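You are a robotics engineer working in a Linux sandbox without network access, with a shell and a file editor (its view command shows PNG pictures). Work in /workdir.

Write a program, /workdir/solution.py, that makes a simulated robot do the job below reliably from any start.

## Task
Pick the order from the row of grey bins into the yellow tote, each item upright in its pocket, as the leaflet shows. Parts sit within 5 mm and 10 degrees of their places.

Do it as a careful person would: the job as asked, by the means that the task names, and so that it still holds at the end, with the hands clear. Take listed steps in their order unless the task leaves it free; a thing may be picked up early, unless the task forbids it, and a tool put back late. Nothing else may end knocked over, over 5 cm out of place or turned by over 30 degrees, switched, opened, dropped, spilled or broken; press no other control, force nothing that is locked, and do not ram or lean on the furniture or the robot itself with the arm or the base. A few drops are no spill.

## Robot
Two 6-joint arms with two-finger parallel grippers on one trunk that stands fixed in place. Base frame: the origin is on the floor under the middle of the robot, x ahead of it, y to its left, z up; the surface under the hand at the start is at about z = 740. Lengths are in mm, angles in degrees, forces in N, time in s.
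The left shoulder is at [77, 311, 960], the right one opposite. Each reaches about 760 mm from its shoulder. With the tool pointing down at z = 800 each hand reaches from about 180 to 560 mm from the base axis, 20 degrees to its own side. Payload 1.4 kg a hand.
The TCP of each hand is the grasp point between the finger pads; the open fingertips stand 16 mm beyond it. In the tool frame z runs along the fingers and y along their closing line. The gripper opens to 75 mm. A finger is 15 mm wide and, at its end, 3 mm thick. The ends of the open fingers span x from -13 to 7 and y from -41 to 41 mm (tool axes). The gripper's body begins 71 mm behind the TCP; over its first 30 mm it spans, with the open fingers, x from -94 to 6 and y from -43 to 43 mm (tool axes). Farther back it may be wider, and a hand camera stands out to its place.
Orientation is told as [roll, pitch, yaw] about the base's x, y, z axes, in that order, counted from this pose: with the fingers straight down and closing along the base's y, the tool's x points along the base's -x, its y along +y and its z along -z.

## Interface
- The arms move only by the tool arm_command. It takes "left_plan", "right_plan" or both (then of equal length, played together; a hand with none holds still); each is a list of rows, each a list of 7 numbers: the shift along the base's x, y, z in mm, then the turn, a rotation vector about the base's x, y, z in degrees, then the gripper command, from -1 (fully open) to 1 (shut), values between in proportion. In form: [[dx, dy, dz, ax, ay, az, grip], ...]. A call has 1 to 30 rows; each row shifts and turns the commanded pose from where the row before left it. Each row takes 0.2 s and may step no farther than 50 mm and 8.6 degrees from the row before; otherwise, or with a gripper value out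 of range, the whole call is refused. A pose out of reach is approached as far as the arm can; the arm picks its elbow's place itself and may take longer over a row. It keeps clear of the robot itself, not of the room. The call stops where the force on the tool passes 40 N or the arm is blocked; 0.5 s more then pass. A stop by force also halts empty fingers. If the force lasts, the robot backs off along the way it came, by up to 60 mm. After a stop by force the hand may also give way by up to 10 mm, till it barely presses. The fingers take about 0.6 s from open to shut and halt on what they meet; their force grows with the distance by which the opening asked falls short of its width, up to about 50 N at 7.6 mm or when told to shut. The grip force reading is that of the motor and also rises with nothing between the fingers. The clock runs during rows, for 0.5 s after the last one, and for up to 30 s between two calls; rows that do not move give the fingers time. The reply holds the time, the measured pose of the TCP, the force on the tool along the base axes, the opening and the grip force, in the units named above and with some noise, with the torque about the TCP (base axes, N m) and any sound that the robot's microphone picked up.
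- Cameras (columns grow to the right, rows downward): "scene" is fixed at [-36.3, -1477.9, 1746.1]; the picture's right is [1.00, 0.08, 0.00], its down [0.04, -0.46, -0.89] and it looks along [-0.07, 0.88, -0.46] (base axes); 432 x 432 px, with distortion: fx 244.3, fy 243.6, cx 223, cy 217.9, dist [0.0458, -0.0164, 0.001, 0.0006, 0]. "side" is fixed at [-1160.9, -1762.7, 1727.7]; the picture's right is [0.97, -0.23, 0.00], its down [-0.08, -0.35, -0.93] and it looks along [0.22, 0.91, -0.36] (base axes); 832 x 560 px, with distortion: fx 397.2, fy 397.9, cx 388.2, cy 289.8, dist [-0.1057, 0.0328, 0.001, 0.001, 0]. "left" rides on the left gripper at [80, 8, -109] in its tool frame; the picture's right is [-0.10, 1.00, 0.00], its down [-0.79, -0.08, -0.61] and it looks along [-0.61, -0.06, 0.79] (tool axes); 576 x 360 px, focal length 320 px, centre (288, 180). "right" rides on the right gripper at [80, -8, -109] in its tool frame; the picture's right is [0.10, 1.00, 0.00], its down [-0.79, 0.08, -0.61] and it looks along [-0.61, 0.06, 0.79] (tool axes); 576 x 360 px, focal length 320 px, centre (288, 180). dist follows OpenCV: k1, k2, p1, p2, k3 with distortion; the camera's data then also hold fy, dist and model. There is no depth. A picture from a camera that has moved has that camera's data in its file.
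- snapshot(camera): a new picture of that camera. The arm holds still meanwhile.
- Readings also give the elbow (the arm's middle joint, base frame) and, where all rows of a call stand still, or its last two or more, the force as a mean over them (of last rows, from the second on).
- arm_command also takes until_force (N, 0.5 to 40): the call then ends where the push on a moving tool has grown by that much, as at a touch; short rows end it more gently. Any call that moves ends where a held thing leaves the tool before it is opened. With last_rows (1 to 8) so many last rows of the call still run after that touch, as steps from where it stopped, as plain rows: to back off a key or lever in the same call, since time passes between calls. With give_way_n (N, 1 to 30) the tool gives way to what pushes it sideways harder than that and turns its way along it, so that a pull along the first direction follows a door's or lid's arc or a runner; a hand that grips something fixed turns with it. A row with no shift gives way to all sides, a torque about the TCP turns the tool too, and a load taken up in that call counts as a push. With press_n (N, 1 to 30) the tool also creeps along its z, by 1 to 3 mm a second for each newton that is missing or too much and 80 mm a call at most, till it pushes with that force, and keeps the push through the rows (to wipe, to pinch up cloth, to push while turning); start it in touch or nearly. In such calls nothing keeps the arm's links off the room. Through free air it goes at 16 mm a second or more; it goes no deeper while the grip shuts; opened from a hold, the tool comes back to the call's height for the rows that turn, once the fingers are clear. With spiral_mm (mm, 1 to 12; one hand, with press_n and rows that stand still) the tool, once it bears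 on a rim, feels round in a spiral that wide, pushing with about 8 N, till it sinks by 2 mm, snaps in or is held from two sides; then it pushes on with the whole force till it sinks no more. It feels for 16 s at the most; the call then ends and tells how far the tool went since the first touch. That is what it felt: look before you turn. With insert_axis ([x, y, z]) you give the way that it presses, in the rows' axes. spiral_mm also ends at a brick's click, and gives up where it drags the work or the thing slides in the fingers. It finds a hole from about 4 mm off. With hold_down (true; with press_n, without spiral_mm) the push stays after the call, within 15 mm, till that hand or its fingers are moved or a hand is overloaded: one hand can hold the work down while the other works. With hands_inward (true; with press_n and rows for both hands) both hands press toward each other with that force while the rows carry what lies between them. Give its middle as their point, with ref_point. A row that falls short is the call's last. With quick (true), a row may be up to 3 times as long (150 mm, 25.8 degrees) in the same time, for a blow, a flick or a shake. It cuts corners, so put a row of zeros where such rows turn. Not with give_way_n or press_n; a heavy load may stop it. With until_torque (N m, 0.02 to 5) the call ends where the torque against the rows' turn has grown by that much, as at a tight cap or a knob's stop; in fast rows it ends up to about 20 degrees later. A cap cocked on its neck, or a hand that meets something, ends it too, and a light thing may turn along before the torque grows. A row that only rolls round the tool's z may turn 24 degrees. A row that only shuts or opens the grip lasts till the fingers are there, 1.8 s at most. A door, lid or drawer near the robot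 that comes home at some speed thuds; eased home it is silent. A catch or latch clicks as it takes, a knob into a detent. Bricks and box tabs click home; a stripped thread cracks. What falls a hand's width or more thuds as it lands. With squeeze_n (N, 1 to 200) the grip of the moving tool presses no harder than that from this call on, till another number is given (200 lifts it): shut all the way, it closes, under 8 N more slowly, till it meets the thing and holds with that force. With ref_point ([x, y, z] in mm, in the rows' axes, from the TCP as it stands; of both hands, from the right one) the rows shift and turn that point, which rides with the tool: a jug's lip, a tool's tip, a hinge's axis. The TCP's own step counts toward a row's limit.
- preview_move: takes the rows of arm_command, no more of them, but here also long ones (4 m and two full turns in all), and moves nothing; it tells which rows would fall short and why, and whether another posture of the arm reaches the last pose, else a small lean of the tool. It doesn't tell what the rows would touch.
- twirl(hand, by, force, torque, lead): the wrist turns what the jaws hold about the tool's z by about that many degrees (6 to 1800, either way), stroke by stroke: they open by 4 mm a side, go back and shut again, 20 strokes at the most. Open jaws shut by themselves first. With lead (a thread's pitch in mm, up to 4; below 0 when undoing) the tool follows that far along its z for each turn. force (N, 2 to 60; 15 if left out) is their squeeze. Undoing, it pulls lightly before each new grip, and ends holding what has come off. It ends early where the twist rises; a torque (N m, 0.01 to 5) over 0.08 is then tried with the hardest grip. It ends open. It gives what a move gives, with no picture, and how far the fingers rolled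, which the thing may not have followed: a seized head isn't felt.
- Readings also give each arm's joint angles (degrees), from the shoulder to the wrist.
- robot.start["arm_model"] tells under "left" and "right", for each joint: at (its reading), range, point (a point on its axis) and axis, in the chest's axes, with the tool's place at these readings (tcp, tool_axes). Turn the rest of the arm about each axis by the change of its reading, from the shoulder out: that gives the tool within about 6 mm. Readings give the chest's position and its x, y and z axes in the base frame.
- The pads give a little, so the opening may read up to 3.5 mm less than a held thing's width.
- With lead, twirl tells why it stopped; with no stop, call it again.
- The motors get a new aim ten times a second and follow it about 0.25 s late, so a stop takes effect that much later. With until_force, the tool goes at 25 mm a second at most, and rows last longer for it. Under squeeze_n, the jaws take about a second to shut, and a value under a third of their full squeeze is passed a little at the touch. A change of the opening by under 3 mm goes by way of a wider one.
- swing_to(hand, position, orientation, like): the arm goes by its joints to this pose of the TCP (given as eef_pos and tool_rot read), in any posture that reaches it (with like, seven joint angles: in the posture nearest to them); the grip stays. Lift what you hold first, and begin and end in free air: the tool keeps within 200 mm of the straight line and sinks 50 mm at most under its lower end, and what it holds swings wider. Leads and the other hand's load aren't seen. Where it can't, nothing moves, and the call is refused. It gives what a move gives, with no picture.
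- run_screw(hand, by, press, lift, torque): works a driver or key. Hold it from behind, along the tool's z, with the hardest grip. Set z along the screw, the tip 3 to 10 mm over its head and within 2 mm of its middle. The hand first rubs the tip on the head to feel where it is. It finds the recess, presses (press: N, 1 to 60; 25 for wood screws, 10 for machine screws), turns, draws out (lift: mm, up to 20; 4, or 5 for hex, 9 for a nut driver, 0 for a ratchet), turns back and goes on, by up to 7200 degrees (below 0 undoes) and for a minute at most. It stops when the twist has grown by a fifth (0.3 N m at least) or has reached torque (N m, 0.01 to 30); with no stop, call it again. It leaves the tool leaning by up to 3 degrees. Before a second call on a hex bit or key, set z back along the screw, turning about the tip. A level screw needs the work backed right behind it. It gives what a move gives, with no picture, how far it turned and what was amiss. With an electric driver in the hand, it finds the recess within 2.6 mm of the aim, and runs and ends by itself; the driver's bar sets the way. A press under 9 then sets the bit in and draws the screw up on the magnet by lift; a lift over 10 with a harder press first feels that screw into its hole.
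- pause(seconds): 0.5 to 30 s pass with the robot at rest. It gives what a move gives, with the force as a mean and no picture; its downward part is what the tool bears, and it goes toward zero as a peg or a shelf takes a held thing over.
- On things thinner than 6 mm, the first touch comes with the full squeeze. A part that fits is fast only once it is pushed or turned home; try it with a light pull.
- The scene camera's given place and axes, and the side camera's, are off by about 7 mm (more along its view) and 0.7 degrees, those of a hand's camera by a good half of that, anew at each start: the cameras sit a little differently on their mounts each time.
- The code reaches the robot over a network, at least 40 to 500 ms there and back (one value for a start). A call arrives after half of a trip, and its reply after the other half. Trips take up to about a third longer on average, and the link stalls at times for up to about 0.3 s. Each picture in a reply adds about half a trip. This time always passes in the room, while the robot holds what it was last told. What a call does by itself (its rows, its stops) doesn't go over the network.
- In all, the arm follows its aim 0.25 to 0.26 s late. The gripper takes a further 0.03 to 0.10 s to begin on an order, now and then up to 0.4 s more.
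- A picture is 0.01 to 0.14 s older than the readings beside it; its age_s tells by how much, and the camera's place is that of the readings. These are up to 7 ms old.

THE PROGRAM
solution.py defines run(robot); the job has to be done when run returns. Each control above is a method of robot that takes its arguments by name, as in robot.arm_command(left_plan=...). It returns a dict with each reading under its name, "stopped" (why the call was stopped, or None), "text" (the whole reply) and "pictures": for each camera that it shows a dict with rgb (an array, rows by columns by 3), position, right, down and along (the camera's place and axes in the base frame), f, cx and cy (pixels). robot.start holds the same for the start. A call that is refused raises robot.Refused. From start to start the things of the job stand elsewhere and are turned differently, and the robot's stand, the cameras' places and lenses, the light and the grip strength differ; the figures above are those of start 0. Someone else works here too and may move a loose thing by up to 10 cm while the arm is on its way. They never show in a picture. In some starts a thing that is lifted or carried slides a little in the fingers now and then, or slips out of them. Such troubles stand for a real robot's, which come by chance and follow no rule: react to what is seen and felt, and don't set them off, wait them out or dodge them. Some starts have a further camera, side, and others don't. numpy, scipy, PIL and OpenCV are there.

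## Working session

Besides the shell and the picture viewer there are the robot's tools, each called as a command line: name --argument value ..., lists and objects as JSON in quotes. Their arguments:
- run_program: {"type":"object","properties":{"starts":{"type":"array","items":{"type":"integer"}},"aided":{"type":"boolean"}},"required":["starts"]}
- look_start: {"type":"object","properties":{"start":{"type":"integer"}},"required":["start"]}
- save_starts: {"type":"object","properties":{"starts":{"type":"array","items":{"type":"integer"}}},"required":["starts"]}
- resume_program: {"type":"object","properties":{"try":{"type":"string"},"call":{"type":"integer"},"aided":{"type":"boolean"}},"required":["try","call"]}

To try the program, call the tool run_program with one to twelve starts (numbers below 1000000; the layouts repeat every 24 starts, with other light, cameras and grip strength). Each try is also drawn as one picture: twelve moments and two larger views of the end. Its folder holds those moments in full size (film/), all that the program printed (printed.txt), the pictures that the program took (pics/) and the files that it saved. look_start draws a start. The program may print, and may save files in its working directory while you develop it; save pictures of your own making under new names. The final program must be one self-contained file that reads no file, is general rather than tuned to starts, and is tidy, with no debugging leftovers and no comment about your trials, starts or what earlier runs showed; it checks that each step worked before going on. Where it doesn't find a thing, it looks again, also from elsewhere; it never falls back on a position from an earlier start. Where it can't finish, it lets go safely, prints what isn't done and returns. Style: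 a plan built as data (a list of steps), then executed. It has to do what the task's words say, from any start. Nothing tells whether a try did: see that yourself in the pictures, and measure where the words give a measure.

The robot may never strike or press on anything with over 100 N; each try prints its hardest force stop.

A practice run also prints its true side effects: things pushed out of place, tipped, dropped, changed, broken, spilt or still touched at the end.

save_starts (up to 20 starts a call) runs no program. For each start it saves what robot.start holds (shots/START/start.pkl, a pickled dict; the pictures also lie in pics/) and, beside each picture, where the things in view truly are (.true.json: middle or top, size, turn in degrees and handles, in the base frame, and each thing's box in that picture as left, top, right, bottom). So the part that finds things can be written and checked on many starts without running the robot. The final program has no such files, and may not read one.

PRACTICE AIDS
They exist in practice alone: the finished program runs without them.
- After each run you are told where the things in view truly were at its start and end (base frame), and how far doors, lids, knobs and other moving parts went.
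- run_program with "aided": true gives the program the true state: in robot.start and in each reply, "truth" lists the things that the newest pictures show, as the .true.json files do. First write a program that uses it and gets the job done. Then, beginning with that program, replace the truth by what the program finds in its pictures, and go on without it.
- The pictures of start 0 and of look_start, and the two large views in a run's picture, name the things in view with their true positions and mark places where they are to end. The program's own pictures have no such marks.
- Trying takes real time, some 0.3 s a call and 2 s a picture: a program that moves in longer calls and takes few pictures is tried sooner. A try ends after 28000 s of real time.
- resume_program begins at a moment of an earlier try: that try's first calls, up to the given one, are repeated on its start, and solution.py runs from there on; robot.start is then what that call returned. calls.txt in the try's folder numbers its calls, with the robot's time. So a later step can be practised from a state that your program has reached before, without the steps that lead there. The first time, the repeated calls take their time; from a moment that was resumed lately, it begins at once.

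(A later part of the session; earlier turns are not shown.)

```bash
cd /workdir && sed -n 1,330p solution.py
```

```text
"""Pick an order from the grey bins into the pockets of the yellow tote.

The hand cameras are calibrated on the tote, the table is surveyed, and a list of steps that
follows the leaflet is carried out. Every grasp and every release is planned against a model of
what stands on the table, aimed with a fresh picture and checked afterwards.

Lengths are in mm and angles in degrees. A pose is a 4 x 4 matrix. Poses are true poses in the
base frame unless they are called "read", which is what the motors tell and are told.
"""
from collections import namedtuple
from dataclasses import dataclass
from itertools import cycle

import cv2
import numpy as np
from scipy import ndimage
from scipy.optimize import least_squares, linear_sum_assignment
from scipy.spatial.transform import Rotation, Slerp

# ---------------------------------------------------------------------------------------------
# The job
# ---------------------------------------------------------------------------------------------

# Half the footprint, the height, the hue with its tolerance, and the heights that have this hue.
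Kind = namedtuple("Kind", "name half height round hue bands", defaults=(None, None))

CAN_BANDS = ((5, 70.2), (72.5, 86))
VITAMIN = Kind("vitamin jar", (22, 22), 86, True, (27, 6), CAN_BANDS)
LIGHTS = Kind("fairy light box", (22, 22), 90, False, (214, 12), ((1, 54), (74.3, 90)))
MINT = Kind("mint tin", (22, 22), 86, True, (148, 33), CAN_BANDS)
CRAYON = Kind("crayon box", (26, 14), 92, False, (4, 8), ((2, 55.9), (76.1, 92)))
ZINC = Kind("zinc jar", (22, 22), 86, True, (266, 15), CAN_BANDS)
LIQUORICE = Kind("liquorice tin", (22, 22), 86, True)
BULB = Kind("bulb box", (21, 21), 78, False)
CHALK = Kind("chalk box", (25, 13), 84, False, (45, 6), ((1, 50.5), (69.3, 84)))
BIN = Kind("bin", (97, 72), 65, False)
TOTE = Kind("tote", (179.1, 92.9), 43.4, False, (57, 9))
FINGER = Kind("finger", None, None, False)
OTHER_GOODS = (ZINC, LIQUORICE, BULB, CHALK)

# The leaflet's steps in their order: the goods, and their pockets as (column, row). Columns
# count from the tote's middle toward the box pockets, row 1 is the one with the square pockets.
LEAFLET = (
    (VITAMIN, ((-2, 1), (-1, 1), (0, -1))),
    (LIGHTS, ((1, 1), (2, 1))),
    (MINT, ((-2, -1), (-1, -1), (0, 1))),
    (CRAYON, ((1, -1), (2, -1))),
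)
ORDERED_GOODS = tuple(kind for kind, _ in LEAFLET)
POCKETS = {pocket: kind for kind, pockets in LEAFLET for pocket in pockets}

TABLE = 740.0
BIN_FLOOR = 4.0                 # heights are above the table
BIN_WALL = 7.0
POCKET_PITCH = (69.0, 43.0)
POCKET_PLAY = 1.8
POCKET_FLOOR = 6.2
FOAM_TOP = 34.1
CHAMFER = 3.1
TOTE_INSIDE = (172.6, 85.95)


class Failure(Exception):
    """A step did not work."""


@dataclass(eq=False)
class Thing:
    """Something on the table, with the pose of the middle of its foot.

    A thing counts as fallen unless it stands on the table, in a bin or in its pocket.
    """
    kind: Kind
    pose: np.ndarray
    pocket: tuple = None
    fallen: bool = False

    @property
    def xy(self):
        return self.pose[:2, 3]

    @property
    def yaw(self):
        return yaw_of(self.pose)


# ---------------------------------------------------------------------------------------------
# Geometry
# ---------------------------------------------------------------------------------------------

def turn(axis, angle):
    """The pose that turns about axis 0, 1 or 2; the angle may be an array."""
    angle = np.radians(angle)
    pose = np.tile(np.eye(4), np.shape(angle) + (1, 1))
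    i, j = (axis + 1) % 3, (axis + 2) % 3
    pose[..., i, i] = pose[..., j, j] = np.cos(angle)
    pose[..., j, i] = np.sin(angle)
    pose[..., i, j] = -np.sin(angle)
    return pose


def shift(x=0.0, y=0.0, z=0.0):
    offset = np.stack(np.broadcast_arrays(x, y, z), -1)
    pose = np.tile(np.eye(4), offset.shape[:-1] + (1, 1))
    pose[..., :3, 3] = offset
    return pose


def nudge(six):
    """The pose made of a shift and a rotation vector."""
    pose = np.eye(4)
    pose[:3, 3] = six[:3]
    pose[:3, :3] = cv2.Rodrigues(np.radians(np.asarray(six[3:6], float)))[0]
    return pose


def six_of(pose):
    return np.concatenate([pose[..., :3, 3],
                           Rotation.from_matrix(pose[..., :3, :3]).as_rotvec(degrees=True)], -1)


def inverse(pose):
    return np.linalg.inv(pose)


def carry(pose, points):
    return points @ np.swapaxes(pose[..., :3, :3], -1, -2) + pose[..., None, :3, 3]


def yaw_of(pose):
    return np.degrees(np.arctan2(pose[..., 1, 0], pose[..., 0, 0]))


def tilt_of(pose):
    return np.degrees(np.arccos(np.clip(pose[..., 2, 2], -1, 1)))


def apart(pose, other):
    return np.linalg.norm(pose[:3, 3] - other[:3, 3])


def wrap(angle, period=360.0):
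    return (angle + period / 2) % period - period / 2


def standing(x, y, z, yaw):
    return shift(x, y, z) @ turn(2, yaw)


def at_height(pose, z):
    return shift(z=z - pose[2, 3]) @ pose


def tool_pose(x, y, z, heading, lean):
    """The fingers close level and lean from straight down toward the heading."""
    return standing(x, y, z, heading) @ turn(1, 180.0 - np.asarray(lean))


def middle_of(thing):
    return thing.pose @ shift(z=thing.kind.height / 2)


def period_of(kind):
    """The least turn about its own axis that leaves a thing's shape as it is; fine steps if round."""
    return 10.0 if kind.round else 90.0 if kind.half[0] == kind.half[1] else 180.0


def outline_distance(kind, points):
    """Signed distance of points, given in a thing's own frame, from its outline."""
    if kind.round:
        return np.hypot(points[..., 0], points[..., 1]) - kind.half[0]
    return box_distance(abs(points[..., 0]) - kind.half[0], abs(points[..., 1]) - kind.half[1])


def box_distance(a, b):
    return np.hypot(np.maximum(a, 0), np.maximum(b, 0)) + np.minimum(np.maximum(a, b), 0)


def solid_distance(thing, points):
    """Signed distance of points from a thing; bins and the tote are hollow."""
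    local = (points - thing.pose[:3, 3]) @ thing.pose[:3, :3]
    side, height = outline_distance(thing.kind, local), local[..., 2]
    above = height - thing.kind.height
    if thing.kind not in (BIN, TOTE):
        return box_distance(side, np.maximum(above, -height))
    rim = box_distance(abs(side + BIN_WALL / 2) - BIN_WALL / 2, above)
    return np.minimum(rim, box_distance(side, height - (FOAM_TOP if thing.kind is TOTE else BIN_FLOOR)))


def pocket_pose(tote_pose, pocket):
    return tote_pose @ shift(pocket[0] * POCKET_PITCH[0], pocket[1] * POCKET_PITCH[1], POCKET_FLOOR)


# ---------------------------------------------------------------------------------------------
# The arm's model. Joints: heading, shoulder, elbow, wrist pitch, wrist side, roll.
# ---------------------------------------------------------------------------------------------

SHOULDER_OUT, UPPER_ARM, FOREARM, ELBOW_BEND = 20.0, 264.0, 252.25, 13.76
WRIST, HAND, CRANK = 74.0, 166.3, 44.0
JOINT_LOW = np.array([-120.0, -88.0, 30.0, -88.0, -88.0, -118.0])
JOINT_HIGH = np.array([120.0, 118.0, 175.0, 88.0, 88.0, 118.0])
FULL_OPENING = 75.0

# A finger in the tool frame: the x of its front and back edge, and its thickness, along z.
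FINGER_Z = (16, 8, 0, -12, -21, -30, -42, -53)
FINGER_FRONT = 7.0
FINGER_BACK = (-12, -20, -28, -35, -41, -47, -57, -85)
FINGER_THICKNESS = (2.5, 3.5, 4.5, 6.5, 10, 14, 18.5, 23)
# Likewise for the outline of its end, as it shows in the hand's camera: z, back edge, thickness.
FINGER_OUTLINE = ((-30, -40.0, 12.9), (-12, -28.7, 5.7), (0, -21.3, 3.6), (8, -14.9, 2.2), (16, -7.5, 0.3))
FINGER_PAD = 0.7


def forward_kinematics(q):
    """The tool's pose, from the point where the first joint's axis is at shoulder height."""
    heading, shoulder, elbow, pitch, side, roll = np.moveaxis(q, -1, 0)
    return (turn(2, heading) @ shift(SHOULDER_OUT) @ turn(1, shoulder) @ shift(z=UPPER_ARM)
            @ turn(1, elbow - ELBOW_BEND) @ shift(z=FOREARM) @ turn(1, pitch + ELBOW_BEND)
            @ shift(z=WRIST) @ turn(0, -side) @ turn(2, roll) @ shift(CRANK, 0, HAND))


def inverse_kinematics(pose):
    """The joints for a pose; beyond reach the elbow reads less than straight."""
    x, z = pose[..., :3, 0], pose[..., :3, 2]
    wrist = pose[..., :3, 3] - HAND * z - CRANK * x
    heading = np.arctan2(wrist[..., 1], wrist[..., 0])
    out = np.stack([np.cos(heading), np.sin(heading), 0 * heading], -1)
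    side = np.arcsin(np.clip(z[..., 1] * out[..., 0] - z[..., 0] * out[..., 1], -1, 1))
    slope = np.arctan2((z * out).sum(-1), z[..., 2]) % (2 * np.pi)
    far = (wrist * out).sum(-1) - SHOULDER_OUT - WRIST * np.sin(slope)
    high = wrist[..., 2] - WRIST * np.cos(slope)
    cosine = (far ** 2 + high ** 2 - UPPER_ARM ** 2 - FOREARM ** 2) / (2 * UPPER_ARM * FOREARM)
    bend = np.arccos(np.clip(cosine, -1, 1))
    shoulder = np.arctan2(far, high) - np.arctan2(FOREARM * np.sin(bend),
                                                  UPPER_ARM + FOREARM * np.cos(bend))
    level = np.cos(slope)[..., None] * out - np.sin(slope)[..., None] * np.array([0, 0, 1.0])
    roll = np.arctan2((x * np.cross(z, level)).sum(-1), (x * level).sum(-1))
    q = np.degrees(np.stack([heading, shoulder, bend, slope - shoulder - bend, side, roll], -1))
    q[..., 2] += ELBOW_BEND - 100 * np.maximum(cosine - 1, 0)
    q[..., 3] -= ELBOW_BEND
    return q


def gravity_torques(q):
    """What the arm's own weight puts on the shoulder, elbow, wrist pitch and wrist side, in N m."""
    _, shoulder, elbow, pitch, side, _ = np.moveaxis(np.radians(q), -1, 0)
    slope = shoulder + elbow + pitch
    at_pitch = np.sin(slope) * (0.94 + 0.45 * np.cos(side))
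    at_elbow = at_pitch + 5.1 * np.sin(shoulder + elbow - np.radians(ELBOW_BEND))
    return np.stack([at_elbow + 8.4 * np.sin(shoulder), at_elbow, at_pitch,
                     -0.45 * np.cos(slope) * np.sin(side)], -1)


# The right arm's joints where the readings are adjusted to tell the TCP's place truly.
ADJUSTED_AT = np.array([5.0, 35.0, 63.0, 82.0, 0.0, 0.0])
# How the true arm differs from its readings, as expected values and their spreads.
OFFSETS, SAG, FOOT, MOUNT = slice(0, 6), slice(6, 10), slice(10, 16), slice(16, 22)
FLAWS_EXPECTED = np.array([0, 0, 0, 0, 0, 0, 0.05, 0.1, 0.5, 0.8,
                           0, 0, 0, 0, -0.9, 0, 0, 0, 0, 0, 0, 0])
FLAWS_SPREAD = np.array([1, 1.5, 1.5, 3, 2, 3.5, 0.05, 0.25, 0.25, 0.8,
                         2, 2, 1.5, 0.3, 0.5, 0.1, 2.5, 2.5, 5, 0.4, 0.4, 0.4])

ROW_SHIFT, ROW_TURN, MOST_ROWS = 40.0, 7.0, 30
ROW_STRETCH = 0.07              # a nearly straight elbow strays from its reading unless it goes slowly
CARRY_HEIGHT = 942.0            # of the TCP, with a load clear of everything on the table
SQUEEZE = 30.0
TOUCHES = (10.0, 15.0, 21.0)    # the pushes that count as a touch, tried in turn
SHARES = np.linspace(0, 1, 49)  # how a path is sampled

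# The robot's stand and an arm's foot, with the room that the robot keeps from them.
STAND = Thing(Kind("stand", (181, 431), 876, False), np.eye(4))
ARM_FOOT = Kind("arm foot", (82, 82), 1000, True)


def camera_pose(data):
    pose = shift(*data["position"])
    axes = np.array([data["right"], data["down"], data["along"]], float).T
    pose[:3, :3] = Rotation.from_matrix(axes).as_matrix()
    return pose


def steps_between(reads):
    """The shifts and turns that lead from each of these poses to the next."""
    turns = reads[1:, :3, :3] @ np.swapaxes(reads[:-1, :3, :3], 1, 2)
    return np.hstack([np.diff(reads[:, :3, 3], axis=0), Rotation.from_matrix(turns).as_rotvec(degrees=True)])


def play(arms, paths, **options):
    """Lead arms along paths of read poses, together; gives the reason if the robot stopped."""
    steps = np.array([steps_between(path) for path in paths])
    sizes = (np.linalg.norm(steps.reshape(len(paths), -1, 2, 3), axis=3) / (ROW_SHIFT, ROW_TURN)).max((0, 2))
    for arm, path in zip(arms, paths):
        bends = np.clip(arm.read_joints(path)[:, 2] - ELBOW_BEND, 14.0, 90.0)
        sizes = np.maximum(sizes, abs(np.diff(1 / np.sin(np.radians(bends)))) / ROW_STRETCH)
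    effort = np.concatenate([[0.0], np.cumsum(sizes + 1e-6)])
    marks = np.linspace(0, effort[-1], int(effort[-1]) + 2)
    plans = {}
    for arm, path in zip(arms, paths):
        reads = shift(*(np.interp(marks, effort, values) for values in path[:, :3, 3].T))
        reads[:, :3, :3] = Slerp(effort, Rotation.from_matrix(path[:, :3, :3]))(marks).as_matrix()
        plans[f"{arm.name}_plan"] = [[*row, arm.grip] for row in steps_between(reads).tolist() + [[0.0] * 6]]
    for first in range(0, len(marks), MOST_ROWS):
        reply = arms[0].robot.arm_command(**{name: rows[first:first + MOST_ROWS] for name, rows in plans.items()},
                                          **options)
        for arm in arms:
            arm.reply = reply
        if reply["stopped"]:
            return reply["stopped"]
    return None


class Arm:
    """One arm with its gripper and its camera, moved in true poses."""

    def __init__(self, robot, name):
        self.robot, self.name = robot, name
        self.side = 1 if name == "left" else -1
        self.base = shift(60.0, 300.0 * self.side, 960.0)
        self.flaws = FLAWS_EXPECTED.copy()
        self.reply = robot.start
        self.mount = inverse(self.read_pose()) @ camera_pose(robot.start["pictures"][name])
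        self.opening = FULL_OPENING
        self.load = None
        self.keep_out = 0.0
        self.misgivings = []            # tool poses at which something went wrong
        self.whites = []                # the colour of grey in this camera's pictures
        self.first_picture = Picture(self, robot.start["pictures"][name])

    def reading(self, name):
        return self.reply[f"{self.name}_{name}"]
```

run_program --starts '[100,101,102,103,104,105,106,107,108,109,110,111]'

```text
start 100: the program ran to its end; ended at 855 s after 471 calls; force stops 0; side effects: none; picture: runs/032_start100/film.png
truly, at the start (base frame, mm): order tote middle [531.0, -45.0, 762.0], turned 84.0 degrees; mint tin middle [290.0, -84.0, 787.0], turned -103.0 degrees; mint tin middle [347.0, -174.0, 787.0], turned -130.0 degrees; vitamin jar middle [446.0, 206.0, 783.0], turned 69.0 degrees; crayon box middle [352.0, -365.0, 790.0], turned -98.0 degrees; crayon box middle [265.0, -452.0, 790.0], turned -90.0 degrees; vitamin jar middle [549.0, 392.0, 783.0], turned 115.0 degrees; vitamin jar middle [566.0, 198.0, 783.0], turned 122.0 degrees; mint tin middle [543.0, -299.0, 783.0], turned -174.0 degrees; fairy light box middle [288.0, 95.0, 789.0], turned -69.0 degrees; fairy light box middle [468.0, 302.0, 785.0], turned 107.0 degrees; liquorice tin middle [280.0, -169.0, 787.0], turned -143.0 degrees; zinc jar middle [293.0, 381.0, 787.0], turned -70.0 degrees; third pick bin middle [319.0, -127.0, 772.0], turned -96.0 degrees; first pick bin middle [328.0, 340.0, 772.0], turned -90.0 degrees; bulb box middle [355.0, 82.0, 783.0], turned -90.0 degrees
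truly, at the end (base frame, mm): order tote middle [532.0, -45.0, 762.0], turned 84.0 degrees; mint tin middle [562.0, -187.0, 789.0], turned -178.0 degrees; mint tin middle [487.0, -41.0, 789.0], turned -46.0 degrees; vitamin jar middle [481.0, -109.0, 789.0], turned 43.0 degrees; crayon box middle [581.0, 18.0, 792.0], turned -95.0 degrees; crayon box middle [586.0, 87.0, 792.0], turned -95.0 degrees; vitamin jar middle [573.0, -49.0, 789.0], turned 72.0 degrees; vitamin jar middle [474.0, -178.0, 789.0], turned 38.0 degrees; mint tin middle [566.0, -118.0, 789.0], turned -106.0 degrees; fairy light box middle [495.0, 28.0, 791.0], turned 175.0 degrees; fairy light box middle [503.0, 95.0, 791.0], turned -96.0 degrees; chalk box middle [351.0, -442.0, 786.0], turned -86.0 degrees; zinc jar middle [293.0, 381.0, 787.0], turned -70.0 degrees; fourth pick bin middle [318.0, -398.0, 772.0], turned -90.0 degrees; first pick bin middle [328.0, 340.0, 772.0], turned -90.0 degrees; liquorice tin middle [280.0, -169.0, 787.0], turned -143.0 degrees
put vitamin jar 3 into its pocket: the vitamin jar is not where it was seen

start 101: the program ran to its end; ended at 621 s after 433 calls; force stops 0; side effects: none; picture: runs/032_start101/film.png
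truly, at the start (base frame, mm): order tote middle [597.0, -34.0, 762.0], turned -82.0 degrees; mint tin middle [338.0, -61.0, 787.0], turned -97.0 degrees; mint tin middle [415.0, -136.0, 787.0], turned 138.0 degrees; vitamin jar middle [389.0, 280.0, 787.0], turned -89.0 degrees; crayon box middle [386.0, -503.0, 786.0], turned 69.0 degrees; crayon box middle [515.0, -273.0, 786.0], turned 145.0 degrees; vitamin jar middle [321.0, 285.0, 787.0], turned -97.0 degrees; vitamin jar middle [525.0, 446.0, 783.0], turned -145.0 degrees; mint tin middle [407.0, -60.0, 787.0], turned -41.0 degrees; fairy light box middle [533.0, 237.0, 785.0], turned -173.0 degrees; fairy light box middle [339.0, 96.0, 789.0], turned 160.0 degrees; bulb box middle [411.0, 67.0, 783.0], turned -88.0 degrees; second pick bin middle [378.0, 110.0, 772.0], turned -90.0 degrees; chalk box middle [411.0, -395.0, 786.0], turned -86.0 degrees; fourth pick bin middle [378.0, -350.0, 772.0], turned -90.0 degrees; third pick bin middle [373.0, -101.0, 772.0], turned -89.0 degrees
truly, at the end (base frame, mm): order tote middle [597.0, -34.0, 762.0], turned -82.0 degrees; mint tin middle [534.0, 97.0, 789.0], turned -152.0 degrees; mint tin middle [638.0, -27.0, 789.0], turned 144.0 degrees; vitamin jar middle [553.0, -39.0, 789.0], turned -105.0 degrees; crayon box middle [563.0, -108.0, 792.0], turned 98.0 degrees; crayon box middle [574.0, -176.0, 792.0], turned 98.0 degrees; vitamin jar middle [619.0, 109.0, 789.0], turned -103.0 degrees; vitamin jar middle [631.0, 40.0, 789.0], turned -157.0 degrees; mint tin middle [543.0, 30.0, 789.0], turned -97.0 degrees; fairy light box middle [648.0, -96.0, 791.0], turned 98.0 degrees; fairy light box middle [659.0, -165.0, 791.0], turned -172.0 degrees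; chalk box middle [411.0, -395.0, 786.0], turned -86.0 degrees; fourth pick bin middle [378.0, -350.0, 772.0], turned -90.0 degrees; first pick bin middle [358.0, 327.0, 772.0], turned -94.0 degrees; liquorice tin middle [339.0, -147.0, 787.0], turned -136.0 degrees; second pick bin middle [378.0, 110.0, 772.0], turned -90.0 degrees

start 102: the program ran to its end; ended at 702 s after 457 calls; force stops 0; side effects: none; picture: runs/032_start102/film.png
truly, at the start (base frame, mm): order tote middle [661.0, -34.0, 762.0], turned -91.0 degrees; mint tin middle [675.0, -346.0, 783.0], turned 50.0 degrees; mint tin middle [554.0, -287.0, 783.0], turned 66.0 degrees; vitamin jar middle [460.0, 283.0, 787.0], turned -93.0 degrees; crayon box middle [407.0, -576.0, 786.0], turned -18.0 degrees; crayon box middle [449.0, -370.0, 790.0], turned -70.0 degrees; vitamin jar middle [331.0, 230.0, 783.0], turned 68.0 degrees; vitamin jar middle [564.0, 364.0, 783.0], turned 157.0 degrees; mint tin middle [463.0, -231.0, 787.0], turned -151.0 degrees; fairy light box middle [425.0, 113.0, 789.0], turned -175.0 degrees; fairy light box middle [660.0, 208.0, 785.0], turned 130.0 degrees; second pick bin middle [437.0, 53.0, 772.0], turned -94.0 degrees; bulb box middle [467.0, 8.0, 783.0], turned -92.0 degrees; chalk box middle [451.0, -439.0, 786.0], turned -89.0 degrees; fourth pick bin middle [421.0, -393.0, 772.0], turned -93.0 degrees; first pick bin middle [428.0, 290.0, 772.0], turned -90.0 degrees
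truly, at the end (base frame, mm): order tote middle [624.0, -35.0, 762.0], turned -91.0 degrees; mint tin middle [666.0, -37.0, 789.0], turned 45.0 degrees; mint tin middle [583.0, 102.0, 789.0], turned 0.0 degrees; vitamin jar middle [667.0, 101.0, 789.0], turned -118.0 degrees; crayon box middle [578.0, -103.0, 792.0], turned 89.0 degrees; crayon box middle [578.0, -172.0, 792.0], turned -90.0 degrees; vitamin jar middle [579.0, -35.0, 789.0], turned 29.0 degrees; vitamin jar middle [666.0, 34.0, 789.0], turned 115.0 degrees; mint tin middle [581.0, 33.0, 789.0], turned -86.0 degrees; fairy light box middle [664.0, -105.0, 791.0], turned 89.0 degrees; fairy light box middle [664.0, -173.0, 791.0], turned 89.0 degrees; zinc jar middle [394.0, 331.0, 787.0], turned -70.0 degrees; chalk box middle [451.0, -439.0, 786.0], turned -89.0 degrees; fourth pick bin middle [421.0, -393.0, 772.0], turned -93.0 degrees; first pick bin middle [428.0, 290.0, 772.0], turned -90.0 degrees; liquorice tin middle [385.0, -210.0, 787.0], turned -144.0 degrees

start 103: the program ran to its end; ended at 940 s after 480 calls; force stops 0; side effects: none; picture: runs/032_start103/film.png
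truly, at the start (base frame, mm): order tote middle [651.0, 92.0, 762.0], turned -89.0 degrees; mint tin middle [434.0, -51.0, 787.0], turned -127.0 degrees; vitamin jar middle [575.0, 514.0, 783.0], turned -158.0 degrees; crayon box middle [608.0, -121.0, 786.0], turned -4.0 degrees; crayon box middle [521.0, -433.0, 786.0], turned 61.0 degrees; vitamin jar middle [332.0, 368.0, 783.0], turned -65.0 degrees; vitamin jar middle [668.0, 373.0, 783.0], turned -76.0 degrees; fairy light box middle [456.0, 241.0, 789.0], turned -180.0 degrees; fairy light box middle [397.0, 169.0, 789.0], turned -90.0 degrees; zinc jar middle [393.0, 481.0, 787.0], turned -70.0 degrees; first pick bin middle [428.0, 440.0, 772.0], turned -90.0 degrees; chalk box middle [461.0, -294.0, 786.0], turned -86.0 degrees; fourth pick bin middle [428.0, -250.0, 772.0], turned -90.0 degrees; second pick bin middle [431.0, 215.0, 772.0], turned -90.0 degrees; liquorice tin middle [366.0, -50.0, 787.0], turned -139.0 degrees; bulb box middle [464.0, 172.0, 783.0], turned -88.0 degrees
truly, at the end (base frame, mm): order tote middle [612.0, 91.0, 762.0], turned -88.0 degrees; mint tin middle [654.0, 94.0, 789.0], turned -84.0 degrees; mint tin middle [565.0, 227.0, 789.0], turned 172.0 degrees; vitamin jar middle [649.0, 230.0, 789.0], turned 165.0 degrees; crayon box middle [570.0, 22.0, 792.0], turned -88.0 degrees; vitamin jar middle [569.0, 92.0, 789.0], turned -70.0 degrees; vitamin jar middle [652.0, 161.0, 789.0], turned -103.0 degrees; mint tin middle [566.0, 159.0, 789.0], turned -48.0 degrees; fairy light box middle [656.0, 23.0, 791.0], turned -178.0 degrees; fairy light box middle [658.0, -45.0, 791.0], turned -89.0 degrees; first pick bin middle [428.0, 440.0, 772.0], turned -90.0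 degrees; chalk box middle [461.0, -294.0, 786.0], turned -86.0 degrees; fourth pick bin middle [428.0, -250.0, 772.0], turned -90.0 degrees; second pick bin middle [431.0, 215.0, 772.0], turned -90.0 degrees; balm middle [450.0, -775.0, 771.0], turned -90.0 degrees
put vitamin jar 1 into its pocket: the vitamin jar is not where it was seen

start 104: the program ran to its end; ended at 837 s after 490 calls; force stops 0; side effects: none; picture: runs/032_start104/film.png
truly, at the start (base frame, mm): order tote middle [714.0, 25.0, 762.0], turned -84.0 degrees; mint tin middle [415.0, -10.0, 787.0], turned -88.0 degrees; mint tin middle [481.0, -110.0, 787.0], turned -126.0 degrees; vitamin jar middle [508.0, 438.0, 787.0], turned -59.0 degrees; crayon box middle [415.0, -379.0, 790.0], turned -92.0 degrees; crayon box middle [651.0, -296.0, 786.0], turned -9.0 degrees; vitamin jar middle [453.0, 338.0, 787.0], turned 123.0 degrees; vitamin jar middle [679.0, 361.0, 783.0], turned 78.0 degrees; mint tin middle [486.0, -25.0, 787.0], turned -43.0 degrees; fairy light box middle [492.0, 198.0, 789.0], turned 75.0 degrees; fairy light box middle [443.0, 111.0, 789.0], turned -97.0 degrees; liquorice tin middle [414.0, -110.0, 787.0], turned -138.0 degrees; zinc jar middle [428.0, 425.0, 787.0], turned -69.0 degrees; third pick bin middle [450.0, -65.0, 772.0], turned -91.0 degrees; first pick bin middle [463.0, 384.0, 772.0], turned -89.0 degrees; fourth pick bin middle [460.0, -325.0, 772.0], turned -95.0 degrees
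truly, at the end (base frame, mm): order tote middle [683.0, 26.0, 762.0], turned -82.0 degrees; mint tin middle [725.0, 32.0, 789.0], turned -85.0 degrees; mint tin middle [620.0, 156.0, 789.0], turned -130.0 degrees; vitamin jar middle [639.0, 20.0, 789.0], turned -72.0 degrees; crayon box middle [649.0, -49.0, 792.0], turned -82.0 degrees; crayon box middle [659.0, -118.0, 792.0], turned -83.0 degrees; vitamin jar middle [715.0, 100.0, 789.0], turned 68.0 degrees; vitamin jar middle [705.0, 169.0, 789.0], turned 73.0 degrees; mint tin middle [630.0, 89.0, 789.0], turned -78.0 degrees; fairy light box middle [734.0, -36.0, 791.0], turned 98.0 degrees; fairy light box middle [743.0, -106.0, 791.0], turned -82.0 degrees; zinc jar middle [428.0, 425.0, 787.0], turned -69.0 degrees; chalk box middle [489.0, -372.0, 786.0], turned -91.0 degrees; first pick bin middle [463.0, 384.0, 772.0], turned -89.0 degrees; fourth pick bin middle [460.0, -325.0, 772.0], turned -95.0 degrees; liquorice tin middle [414.0, -110.0, 787.0], turned -138.0 degrees

start 105: the program ran to its end; ended at 686 s after 434 calls; force stops 0; side effects: none; picture: runs/032_start105/film.png
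truly, at the start (base frame, mm): order tote middle [629.0, 108.0, 762.0], turned -88.0 degrees; mint tin middle [394.0, 26.0, 787.0], turned -30.0 degrees; mint tin middle [469.0, -65.0, 787.0], turned -124.0 degrees; vitamin jar middle [466.0, 451.0, 787.0], turned -74.0 degrees; crayon box middle [425.0, -215.0, 790.0], turned -66.0 degrees; crayon box middle [555.0, -128.0, 786.0], turned 46.0 degrees; vitamin jar middle [393.0, 409.0, 787.0], turned 168.0 degrees; vitamin jar middle [658.0, 385.0, 783.0], turned 96.0 degrees; mint tin middle [471.0, 20.0, 787.0], turned -42.0 degrees; fairy light box middle [576.0, 367.0, 785.0], turned 45.0 degrees; fairy light box middle [374.0, 288.0, 789.0], turned 53.0 degrees; second pick bin middle [406.0, 235.0, 772.0], turned -86.0 degrees; bulb box middle [442.0, 194.0, 783.0], turned -85.0 degrees; chalk box middle [442.0, -316.0, 786.0], turned -94.0 degrees; fourth pick bin middle [415.0, -268.0, 772.0], turned -98.0 degrees; zinc jar middle [381.0, 521.0, 787.0], turned -58.0 degrees
truly, at the end (base frame, mm): order tote middle [629.0, 108.0, 762.0], turned -88.0 degrees; mint tin middle [581.0, 246.0, 789.0], turned -21.0 degrees; mint tin middle [583.0, 178.0, 789.0], turned -178.0 degrees; vitamin jar middle [667.0, 249.0, 789.0], turned -99.0 degrees; crayon box middle [587.0, 36.0, 792.0], turned -88.0 degrees; crayon box middle [591.0, -29.0, 792.0], turned 92.0 degrees; vitamin jar middle [586.0, 108.0, 789.0], turned 173.0 degrees; vitamin jar middle [669.0, 180.0, 789.0], turned 78.0 degrees; mint tin middle [671.0, 111.0, 789.0], turned -47.0 degrees; fairy light box middle [673.0, 41.0, 791.0], turned 2.0 degrees; fairy light box middle [675.0, -27.0, 791.0], turned 92.0 degrees; first pick bin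 middle [422.0, 488.0, 772.0], turned -79.0 degrees; chalk box middle [442.0, -316.0, 786.0], turned -94.0 degrees; fourth pick bin middle [415.0, -268.0, 772.0], turned -98.0 degrees; second pick bin middle [406.0, 235.0, 772.0], turned -86.0 degrees; bulb box middle [442.0, 194.0, 783.0], turned -85.0 degrees

start 106: the program ran to its end; ended at 770 s after 427 calls; force stops 0; side effects: none; picture: runs/032_start106/film.png
truly, at the start (base frame, mm): order tote middle [595.0, 24.0, 762.0], turned 92.0 degrees; mint tin middle [292.0, -39.0, 783.0], turned 170.0 degrees; mint tin middle [422.0, -161.0, 787.0], turned -124.0 degrees; vitamin jar middle [403.0, 271.0, 787.0], turned -39.0 degrees; crayon box middle [378.0, -293.0, 790.0], turned -150.0 degrees; crayon box middle [554.0, -310.0, 786.0], turned -10.0 degrees; vitamin jar middle [659.0, 260.0, 783.0], turned -87.0 degrees; vitamin jar middle [511.0, 399.0, 783.0], turned 96.0 degrees; mint tin middle [676.0, -229.0, 783.0], turned 169.0 degrees; fairy light box middle [379.0, 158.0, 789.0], turned -125.0 degrees; fairy light box middle [341.0, 61.0, 789.0], turned -89.0 degrees; bulb box middle [409.0, 65.0, 783.0], turned -87.0 degrees; second pick bin middle [375.0, 108.0, 772.0], turned -89.0 degrees; chalk box middle [395.0, -389.0, 786.0], turned -85.0 degrees; fourth pick bin middle [362.0, -345.0, 772.0], turned -88.0 degrees; third pick bin middle [389.0, -118.0, 772.0], turned -89.0 degrees
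truly, at the end (base frame, mm): order tote middle [595.0, 24.0, 762.0], turned 92.0 degrees; mint tin middle [551.0, 24.0, 789.0], turned 115.0 degrees; mint tin middle [639.0, -45.0, 789.0], turned -129.0 degrees; vitamin jar middle [554.0, -116.0, 789.0], turned -55.0 degrees; crayon box middle [632.0, 161.0, 792.0], turned -88.0 degrees; crayon box middle [635.0, 93.0, 792.0], turned 92.0 degrees; vitamin jar middle [636.0, 24.0, 789.0], turned -116.0 degrees; vitamin jar middle [552.0, -47.0, 789.0], turned 66.0 degrees; mint tin middle [640.0, -115.0, 789.0], turned -173.0 degrees; fairy light box middle [548.0, 92.0, 791.0], turned 2.0 degrees; fairy light box middle [546.0, 160.0, 791.0], turned -89.0 degrees; zinc jar middle [373.0, 400.0, 787.0], turned -90.0 degrees; chalk box middle [395.0, -389.0, 786.0], turned -85.0 degrees; fourth pick bin middle [362.0, -345.0, 772.0], turned -88.0 degrees; first pick bin middle [391.0, 350.0, 772.0], turned -110.0 degrees; liquorice tin middle [354.0, -163.0, 787.0], turned -136.0 degrees

start 107: the program ran to its end; ended at 809 s after 480 calls; force stops 0; side effects: none; picture: runs/032_start107/film.png
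truly, at the start (base frame, mm): order tote middle [612.0, -3.0, 762.0], turned -95.0 degrees; mint tin middle [345.0, -71.0, 787.0], turned -102.0 degrees; mint tin middle [405.0, -177.0, 787.0], turned -3.0 degrees; vitamin jar middle [568.0, 268.0, 783.0], turned -17.0 degrees; crayon box middle [614.0, -286.0, 786.0], turned 137.0 degrees; crayon box middle [401.0, -462.0, 786.0], turned 5.0 degrees; vitamin jar middle [481.0, 274.0, 783.0], turned 27.0 degrees; vitamin jar middle [335.0, 320.0, 787.0], turned 12.0 degrees; mint tin middle [533.0, -239.0, 783.0], turned 66.0 degrees; fairy light box middle [390.0, 136.0, 789.0], turned -58.0 degrees; fairy light box middle [343.0, 64.0, 789.0], turned -90.0 degrees; bulb box middle [411.0, 67.0, 783.0], turned -88.0 degrees; second pick bin middle [378.0, 110.0, 772.0], turned -90.0 degrees; chalk box middle [396.0, -394.0, 786.0], turned -81.0 degrees; fourth pick bin middle [359.0, -353.0, 772.0], turned -85.0 degrees; third pick bin middle [375.0, -114.0, 772.0], turned -94.0 degrees
truly, at the end (base frame, mm): order tote middle [612.0, -3.0, 762.0], turned -95.0 degrees; mint tin middle [654.0, -7.0, 789.0], turned -101.0 degrees; mint tin middle [574.0, 68.0, 789.0], turned 16.0 degrees; vitamin jar middle [567.0, 1.0, 789.0], turned -30.0 degrees; crayon box middle [562.0, -69.0, 792.0], turned -96.0 degrees; crayon box middle [555.0, -136.0, 792.0], turned 85.0 degrees; vitamin jar middle [659.0, 61.0, 789.0], turned 30.0 degrees; vitamin jar middle [667.0, 131.0, 789.0], turned 54.0 degrees; mint tin middle [580.0, 137.0, 789.0], turned 52.0 degrees; fairy light box middle [641.0, -144.0, 791.0], turned 175.0 degrees; fairy light box middle [648.0, -76.0, 791.0], turned -94.0 degrees; zinc jar middle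 [333.0, 392.0, 787.0], turned -77.0 degrees; chalk box middle [396.0, -394.0, 786.0], turned -81.0 degrees; first pick bin middle [362.0, 347.0, 772.0], turned -97.0 degrees; fourth pick bin middle [359.0, -353.0, 772.0], turned -85.0 degrees; liquorice tin middle [337.0, -157.0, 787.0], turned -141.0 degrees
put vitamin jar 3 into its pocket: the vitamin jar is not where it was seen

start 108: the program ran to its end; ended at 937 s after 480 calls; force stops 0; side effects: none; picture: runs/032_start108/film.png
truly, at the start (base frame, mm): order tote middle [663.0, -3.0, 762.0], turned -88.0 degrees; mint tin middle [471.0, -173.0, 787.0], turned -144.0 degrees; vitamin jar middle [577.0, 399.0, 783.0], turned 170.0 degrees; crayon box middle [520.0, -371.0, 790.0], turned -98.0 degrees; crayon box middle [645.0, -322.0, 786.0], turned -66.0 degrees; vitamin jar middle [373.0, 329.0, 787.0], turned -94.0 degrees; vitamin jar middle [576.0, 241.0, 783.0], turned 99.0 degrees; fairy light box middle [462.0, 140.0, 789.0], turned -17.0 degrees; fairy light box middle [394.0, 185.0, 789.0], turned 91.0 degrees; zinc jar middle [373.0, 415.0, 787.0], turned -70.0 degrees; first pick bin middle [407.0, 374.0, 772.0], turned -91.0 degrees; fourth pick bin middle [515.0, -438.0, 772.0], turned -80.0 degrees; chalk box middle [554.0, -476.0, 786.0], turned -76.0 degrees; liquorice tin middle [391.0, -160.0, 787.0], turned -131.0 degrees; second pick bin middle [431.0, 121.0, 772.0], turned -90.0 degrees
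truly, at the end (base frame, mm): order tote middle [627.0, 0.0, 762.0], turned -86.0 degrees; mint tin middle [573.0, 136.0, 789.0], turned -149.0 degrees; mint tin middle [669.0, 4.0, 789.0], turned 169.0 degrees; vitamin jar middle [663.0, 71.0, 789.0], turned 132.0 degrees; crayon box middle [592.0, -139.0, 792.0], turned -85.0 degrees; crayon box middle [587.0, -71.0, 792.0], turned -86.0 degrees; vitamin jar middle [582.0, -2.0, 789.0], turned -115.0 degrees; vitamin jar middle [659.0, 141.0, 789.0], turned 82.0 degrees; mint tin middle [578.0, 65.0, 789.0], turned -35.0 degrees; fairy light box middle [677.0, -133.0, 791.0], turned -86.0 degrees; fairy light box middle [672.0, -65.0, 791.0], turned 94.0 degrees; first pick bin middle [407.0, 374.0, 772.0], turned -91.0 degrees; fourth pick bin middle [515.0, -438.0, 772.0], turned -80.0 degrees; chalk box middle [554.0, -476.0, 786.0], turned -76.0 degrees; third pick bin middle [421.0, -111.0, 772.0], turned -83.0 degrees

start 109: the program ran to its end; ended at 669 s after 403 calls; force stops 0; side effects: none; picture: runs/032_start109/film.png
truly, at the start (base frame, mm): order tote middle [592.0, -33.0, 762.0], turned 89.0 degrees; mint tin middle [321.0, 52.0, 787.0], turned -97.0 degrees; mint tin middle [389.0, -32.0, 787.0], turned -123.0 degrees; vitamin jar middle [397.0, 439.0, 787.0], turned -89.0 degrees; crayon box middle [399.0, -393.0, 786.0], turned 79.0 degrees; crayon box middle [341.0, -170.0, 790.0], turned 166.0 degrees; vitamin jar middle [576.0, 333.0, 783.0], turned -93.0 degrees; vitamin jar middle [578.0, 461.0, 783.0], turned -144.0 degrees; mint tin middle [390.0, 53.0, 787.0], turned -41.0 degrees; fairy light box middle [364.0, 285.0, 789.0], turned -100.0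 degrees; fairy light box middle [435.0, 299.0, 789.0], turned -97.0 degrees; liquorice tin middle [321.0, -34.0, 787.0], turned -136.0 degrees; zinc jar middle [335.0, 530.0, 787.0], turned -74.0 degrees; fourth pick bin middle [378.0, -200.0, 772.0], turned -90.0 degrees; third pick bin middle [356.0, 12.0, 772.0], turned -89.0 degrees; chalk box middle [411.0, -244.0, 786.0], turned -86.0 degrees
truly, at the end (base frame, mm): order tote middle [592.0, -33.0, 762.0], turned 89.0 degrees; mint tin middle [629.0, -172.0, 789.0], turned -79.0 degrees; mint tin middle [548.0, -33.0, 789.0], turned -69.0 degrees; vitamin jar middle [545.0, -168.0, 789.0], turned -163.0 degrees; crayon box middle [635.0, 33.0, 792.0], turned 89.0 degrees; crayon box middle [637.0, 104.0, 792.0], turned -92.0 degrees; vitamin jar middle [545.0, -101.0, 789.0], turned -137.0 degrees; vitamin jar middle [633.0, -34.0, 789.0], turned 143.0 degrees; mint tin middle [632.0, -104.0, 789.0], turned -26.0 degrees; fairy light box middle [551.0, 107.0, 791.0], turned -92.0 degrees; fairy light box middle [549.0, 38.0, 791.0], turned -91.0 degrees; zinc jar middle [335.0, 530.0, 787.0], turned -74.0 degrees; first pick bin middle [366.0, 486.0, 772.0], turned -94.0 degrees; chalk box middle [411.0, -244.0, 786.0], turned -86.0 degrees; second pick bin middle [390.0, 239.0, 772.0], turned -99.0 degrees; fourth pick bin middle [378.0, -200.0, 772.0], turned -90.0 degrees

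start 110: the program ran to its end; ended at 663 s after 413 calls; force stops 0; side effects: none; picture: runs/032_start110/film.png
truly, at the start (base frame, mm): order tote middle [589.0, 132.0, 762.0], turned -93.0 degrees; mint tin middle [535.0, -216.0, 783.0], turned 44.0 degrees; mint tin middle [404.0, -61.0, 787.0], turned -119.0 degrees; vitamin jar middle [541.0, 475.0, 783.0], turned -179.0 degrees; crayon box middle [342.0, -262.0, 790.0], turned 54.0 degrees; crayon box middle [489.0, -438.0, 786.0], turned -40.0 degrees; vitamin jar middle [406.0, 397.0, 787.0], turned 23.0 degrees; mint tin middle [324.0, 45.0, 787.0], turned -111.0 degrees; fairy light box middle [327.0, 270.0, 789.0], turned -94.0 degrees; fairy light box middle [320.0, 182.0, 789.0], turned -94.0 degrees; bulb box middle [388.0, 182.0, 783.0], turned -91.0 degrees; second pick bin middle [357.0, 226.0, 772.0], turned -93.0 degrees; chalk box middle [411.0, -295.0, 786.0], turned -86.0 degrees; fourth pick bin middle [378.0, -250.0, 772.0], turned -90.0 degrees; third pick bin middle [368.0, -21.0, 772.0], turned -84.0 degrees; liquorice tin middle [337.0, -69.0, 787.0], turned -131.0 degrees
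truly, at the end (base frame, mm): order tote middle [589.0, 132.0, 762.0], turned -93.0 degrees; mint tin middle [549.0, 205.0, 789.0], turned 37.0 degrees; mint tin middle [553.0, 274.0, 789.0], turned -179.0 degrees; vitamin jar middle [638.0, 268.0, 789.0], turned 139.0 degrees; crayon box middle [543.0, 65.0, 792.0], turned 87.0 degrees; crayon box middle [537.0, -3.0, 792.0], turned 87.0 degrees; vitamin jar middle [545.0, 135.0, 789.0], turned -92.0 degrees; vitamin jar middle [634.0, 200.0, 789.0], turned 51.0 degrees; mint tin middle [631.0, 131.0, 789.0], turned -79.0 degrees; fairy light box middle [627.0, 60.0, 791.0], turned -93.0 degrees; fairy light box middle [624.0, -9.0, 791.0], turned -3.0 degrees; zinc jar middle [344.0, 506.0, 787.0], turned -69.0 degrees; first pick bin middle [379.0, 466.0, 772.0], turned -89.0 degrees; chalk box middle [411.0, -295.0, 786.0], turned -86.0 degrees; fourth pick bin middle [378.0, -250.0, 772.0], turned -90.0 degrees; second pick bin middle [357.0, 226.0, 772.0], turned -93.0 degrees

start 111: the program ran to its end; ended at 751 s after 407 calls; force stops 0; side effects: none; picture: runs/032_start111/film.png
truly, at the start (base frame, mm): order tote middle [598.0, -29.0, 762.0], turned -100.0 degrees; mint tin middle [284.0, -32.0, 783.0], turned -150.0 degrees; mint tin middle [586.0, -308.0, 783.0], turned 16.0 degrees; vitamin jar middle [561.0, 221.0, 783.0], turned 105.0 degrees; crayon box middle [441.0, -505.0, 786.0], turned -86.0 degrees; crayon box middle [338.0, -385.0, 790.0], turned -50.0 degrees; vitamin jar middle [513.0, 436.0, 783.0], turned 170.0 degrees; vitamin jar middle [633.0, 312.0, 783.0], turned 66.0 degrees; mint tin middle [390.0, -94.0, 787.0], turned -96.0 degrees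; fairy light box middle [369.0, 150.0, 789.0], turned 157.0 degrees; fairy light box middle [344.0, 67.0, 789.0], turned -88.0 degrees; liquorice tin middle [343.0, -165.0, 787.0], turned -137.0 degrees; third pick bin middle [378.0, -120.0, 772.0], turned -90.0 degrees; zinc jar middle [343.0, 381.0, 787.0], turned -70.0 degrees; first pick bin middle [378.0, 340.0, 772.0], turned -90.0 degrees; fourth pick bin middle [378.0, -350.0, 772.0], turned -90.0 degrees
truly, at the end (base frame, mm): order tote middle [598.0, -29.0, 762.0], turned -100.0 degrees; mint tin middle [579.0, 116.0, 789.0], turned -155.0 degrees; mint tin middle [567.0, 46.0, 789.0], turned 81.0 degrees; vitamin jar middle [554.0, -21.0, 789.0], turned 85.0 degrees; crayon box middle [543.0, -90.0, 792.0], turned 80.0 degrees; crayon box middle [529.0, -159.0, 792.0], turned 80.0 degrees; vitamin jar middle [651.0, 32.0, 789.0], turned 175.0 degrees; vitamin jar middle [664.0, 100.0, 789.0], turned 55.0 degrees; mint tin middle [639.0, -36.0, 789.0], turned -142.0 degrees; fairy light box middle [628.0, -106.0, 791.0], turned 80.0 degrees; fairy light box middle [615.0, -173.0, 791.0], turned -100.0 degrees; zinc jar middle [343.0, 381.0, 787.0], turned -70.0 degrees; chalk box middle [411.0, -395.0, 786.0], turned -86.0 degrees; fourth pick bin middle [378.0, -350.0, 772.0], turned -90.0 degrees; first pick bin middle [378.0, 340.0, 772.0], turned -90.0 degrees; liquorice tin middle [343.0, -165.0, 787.0], turned -137.0 degrees
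```

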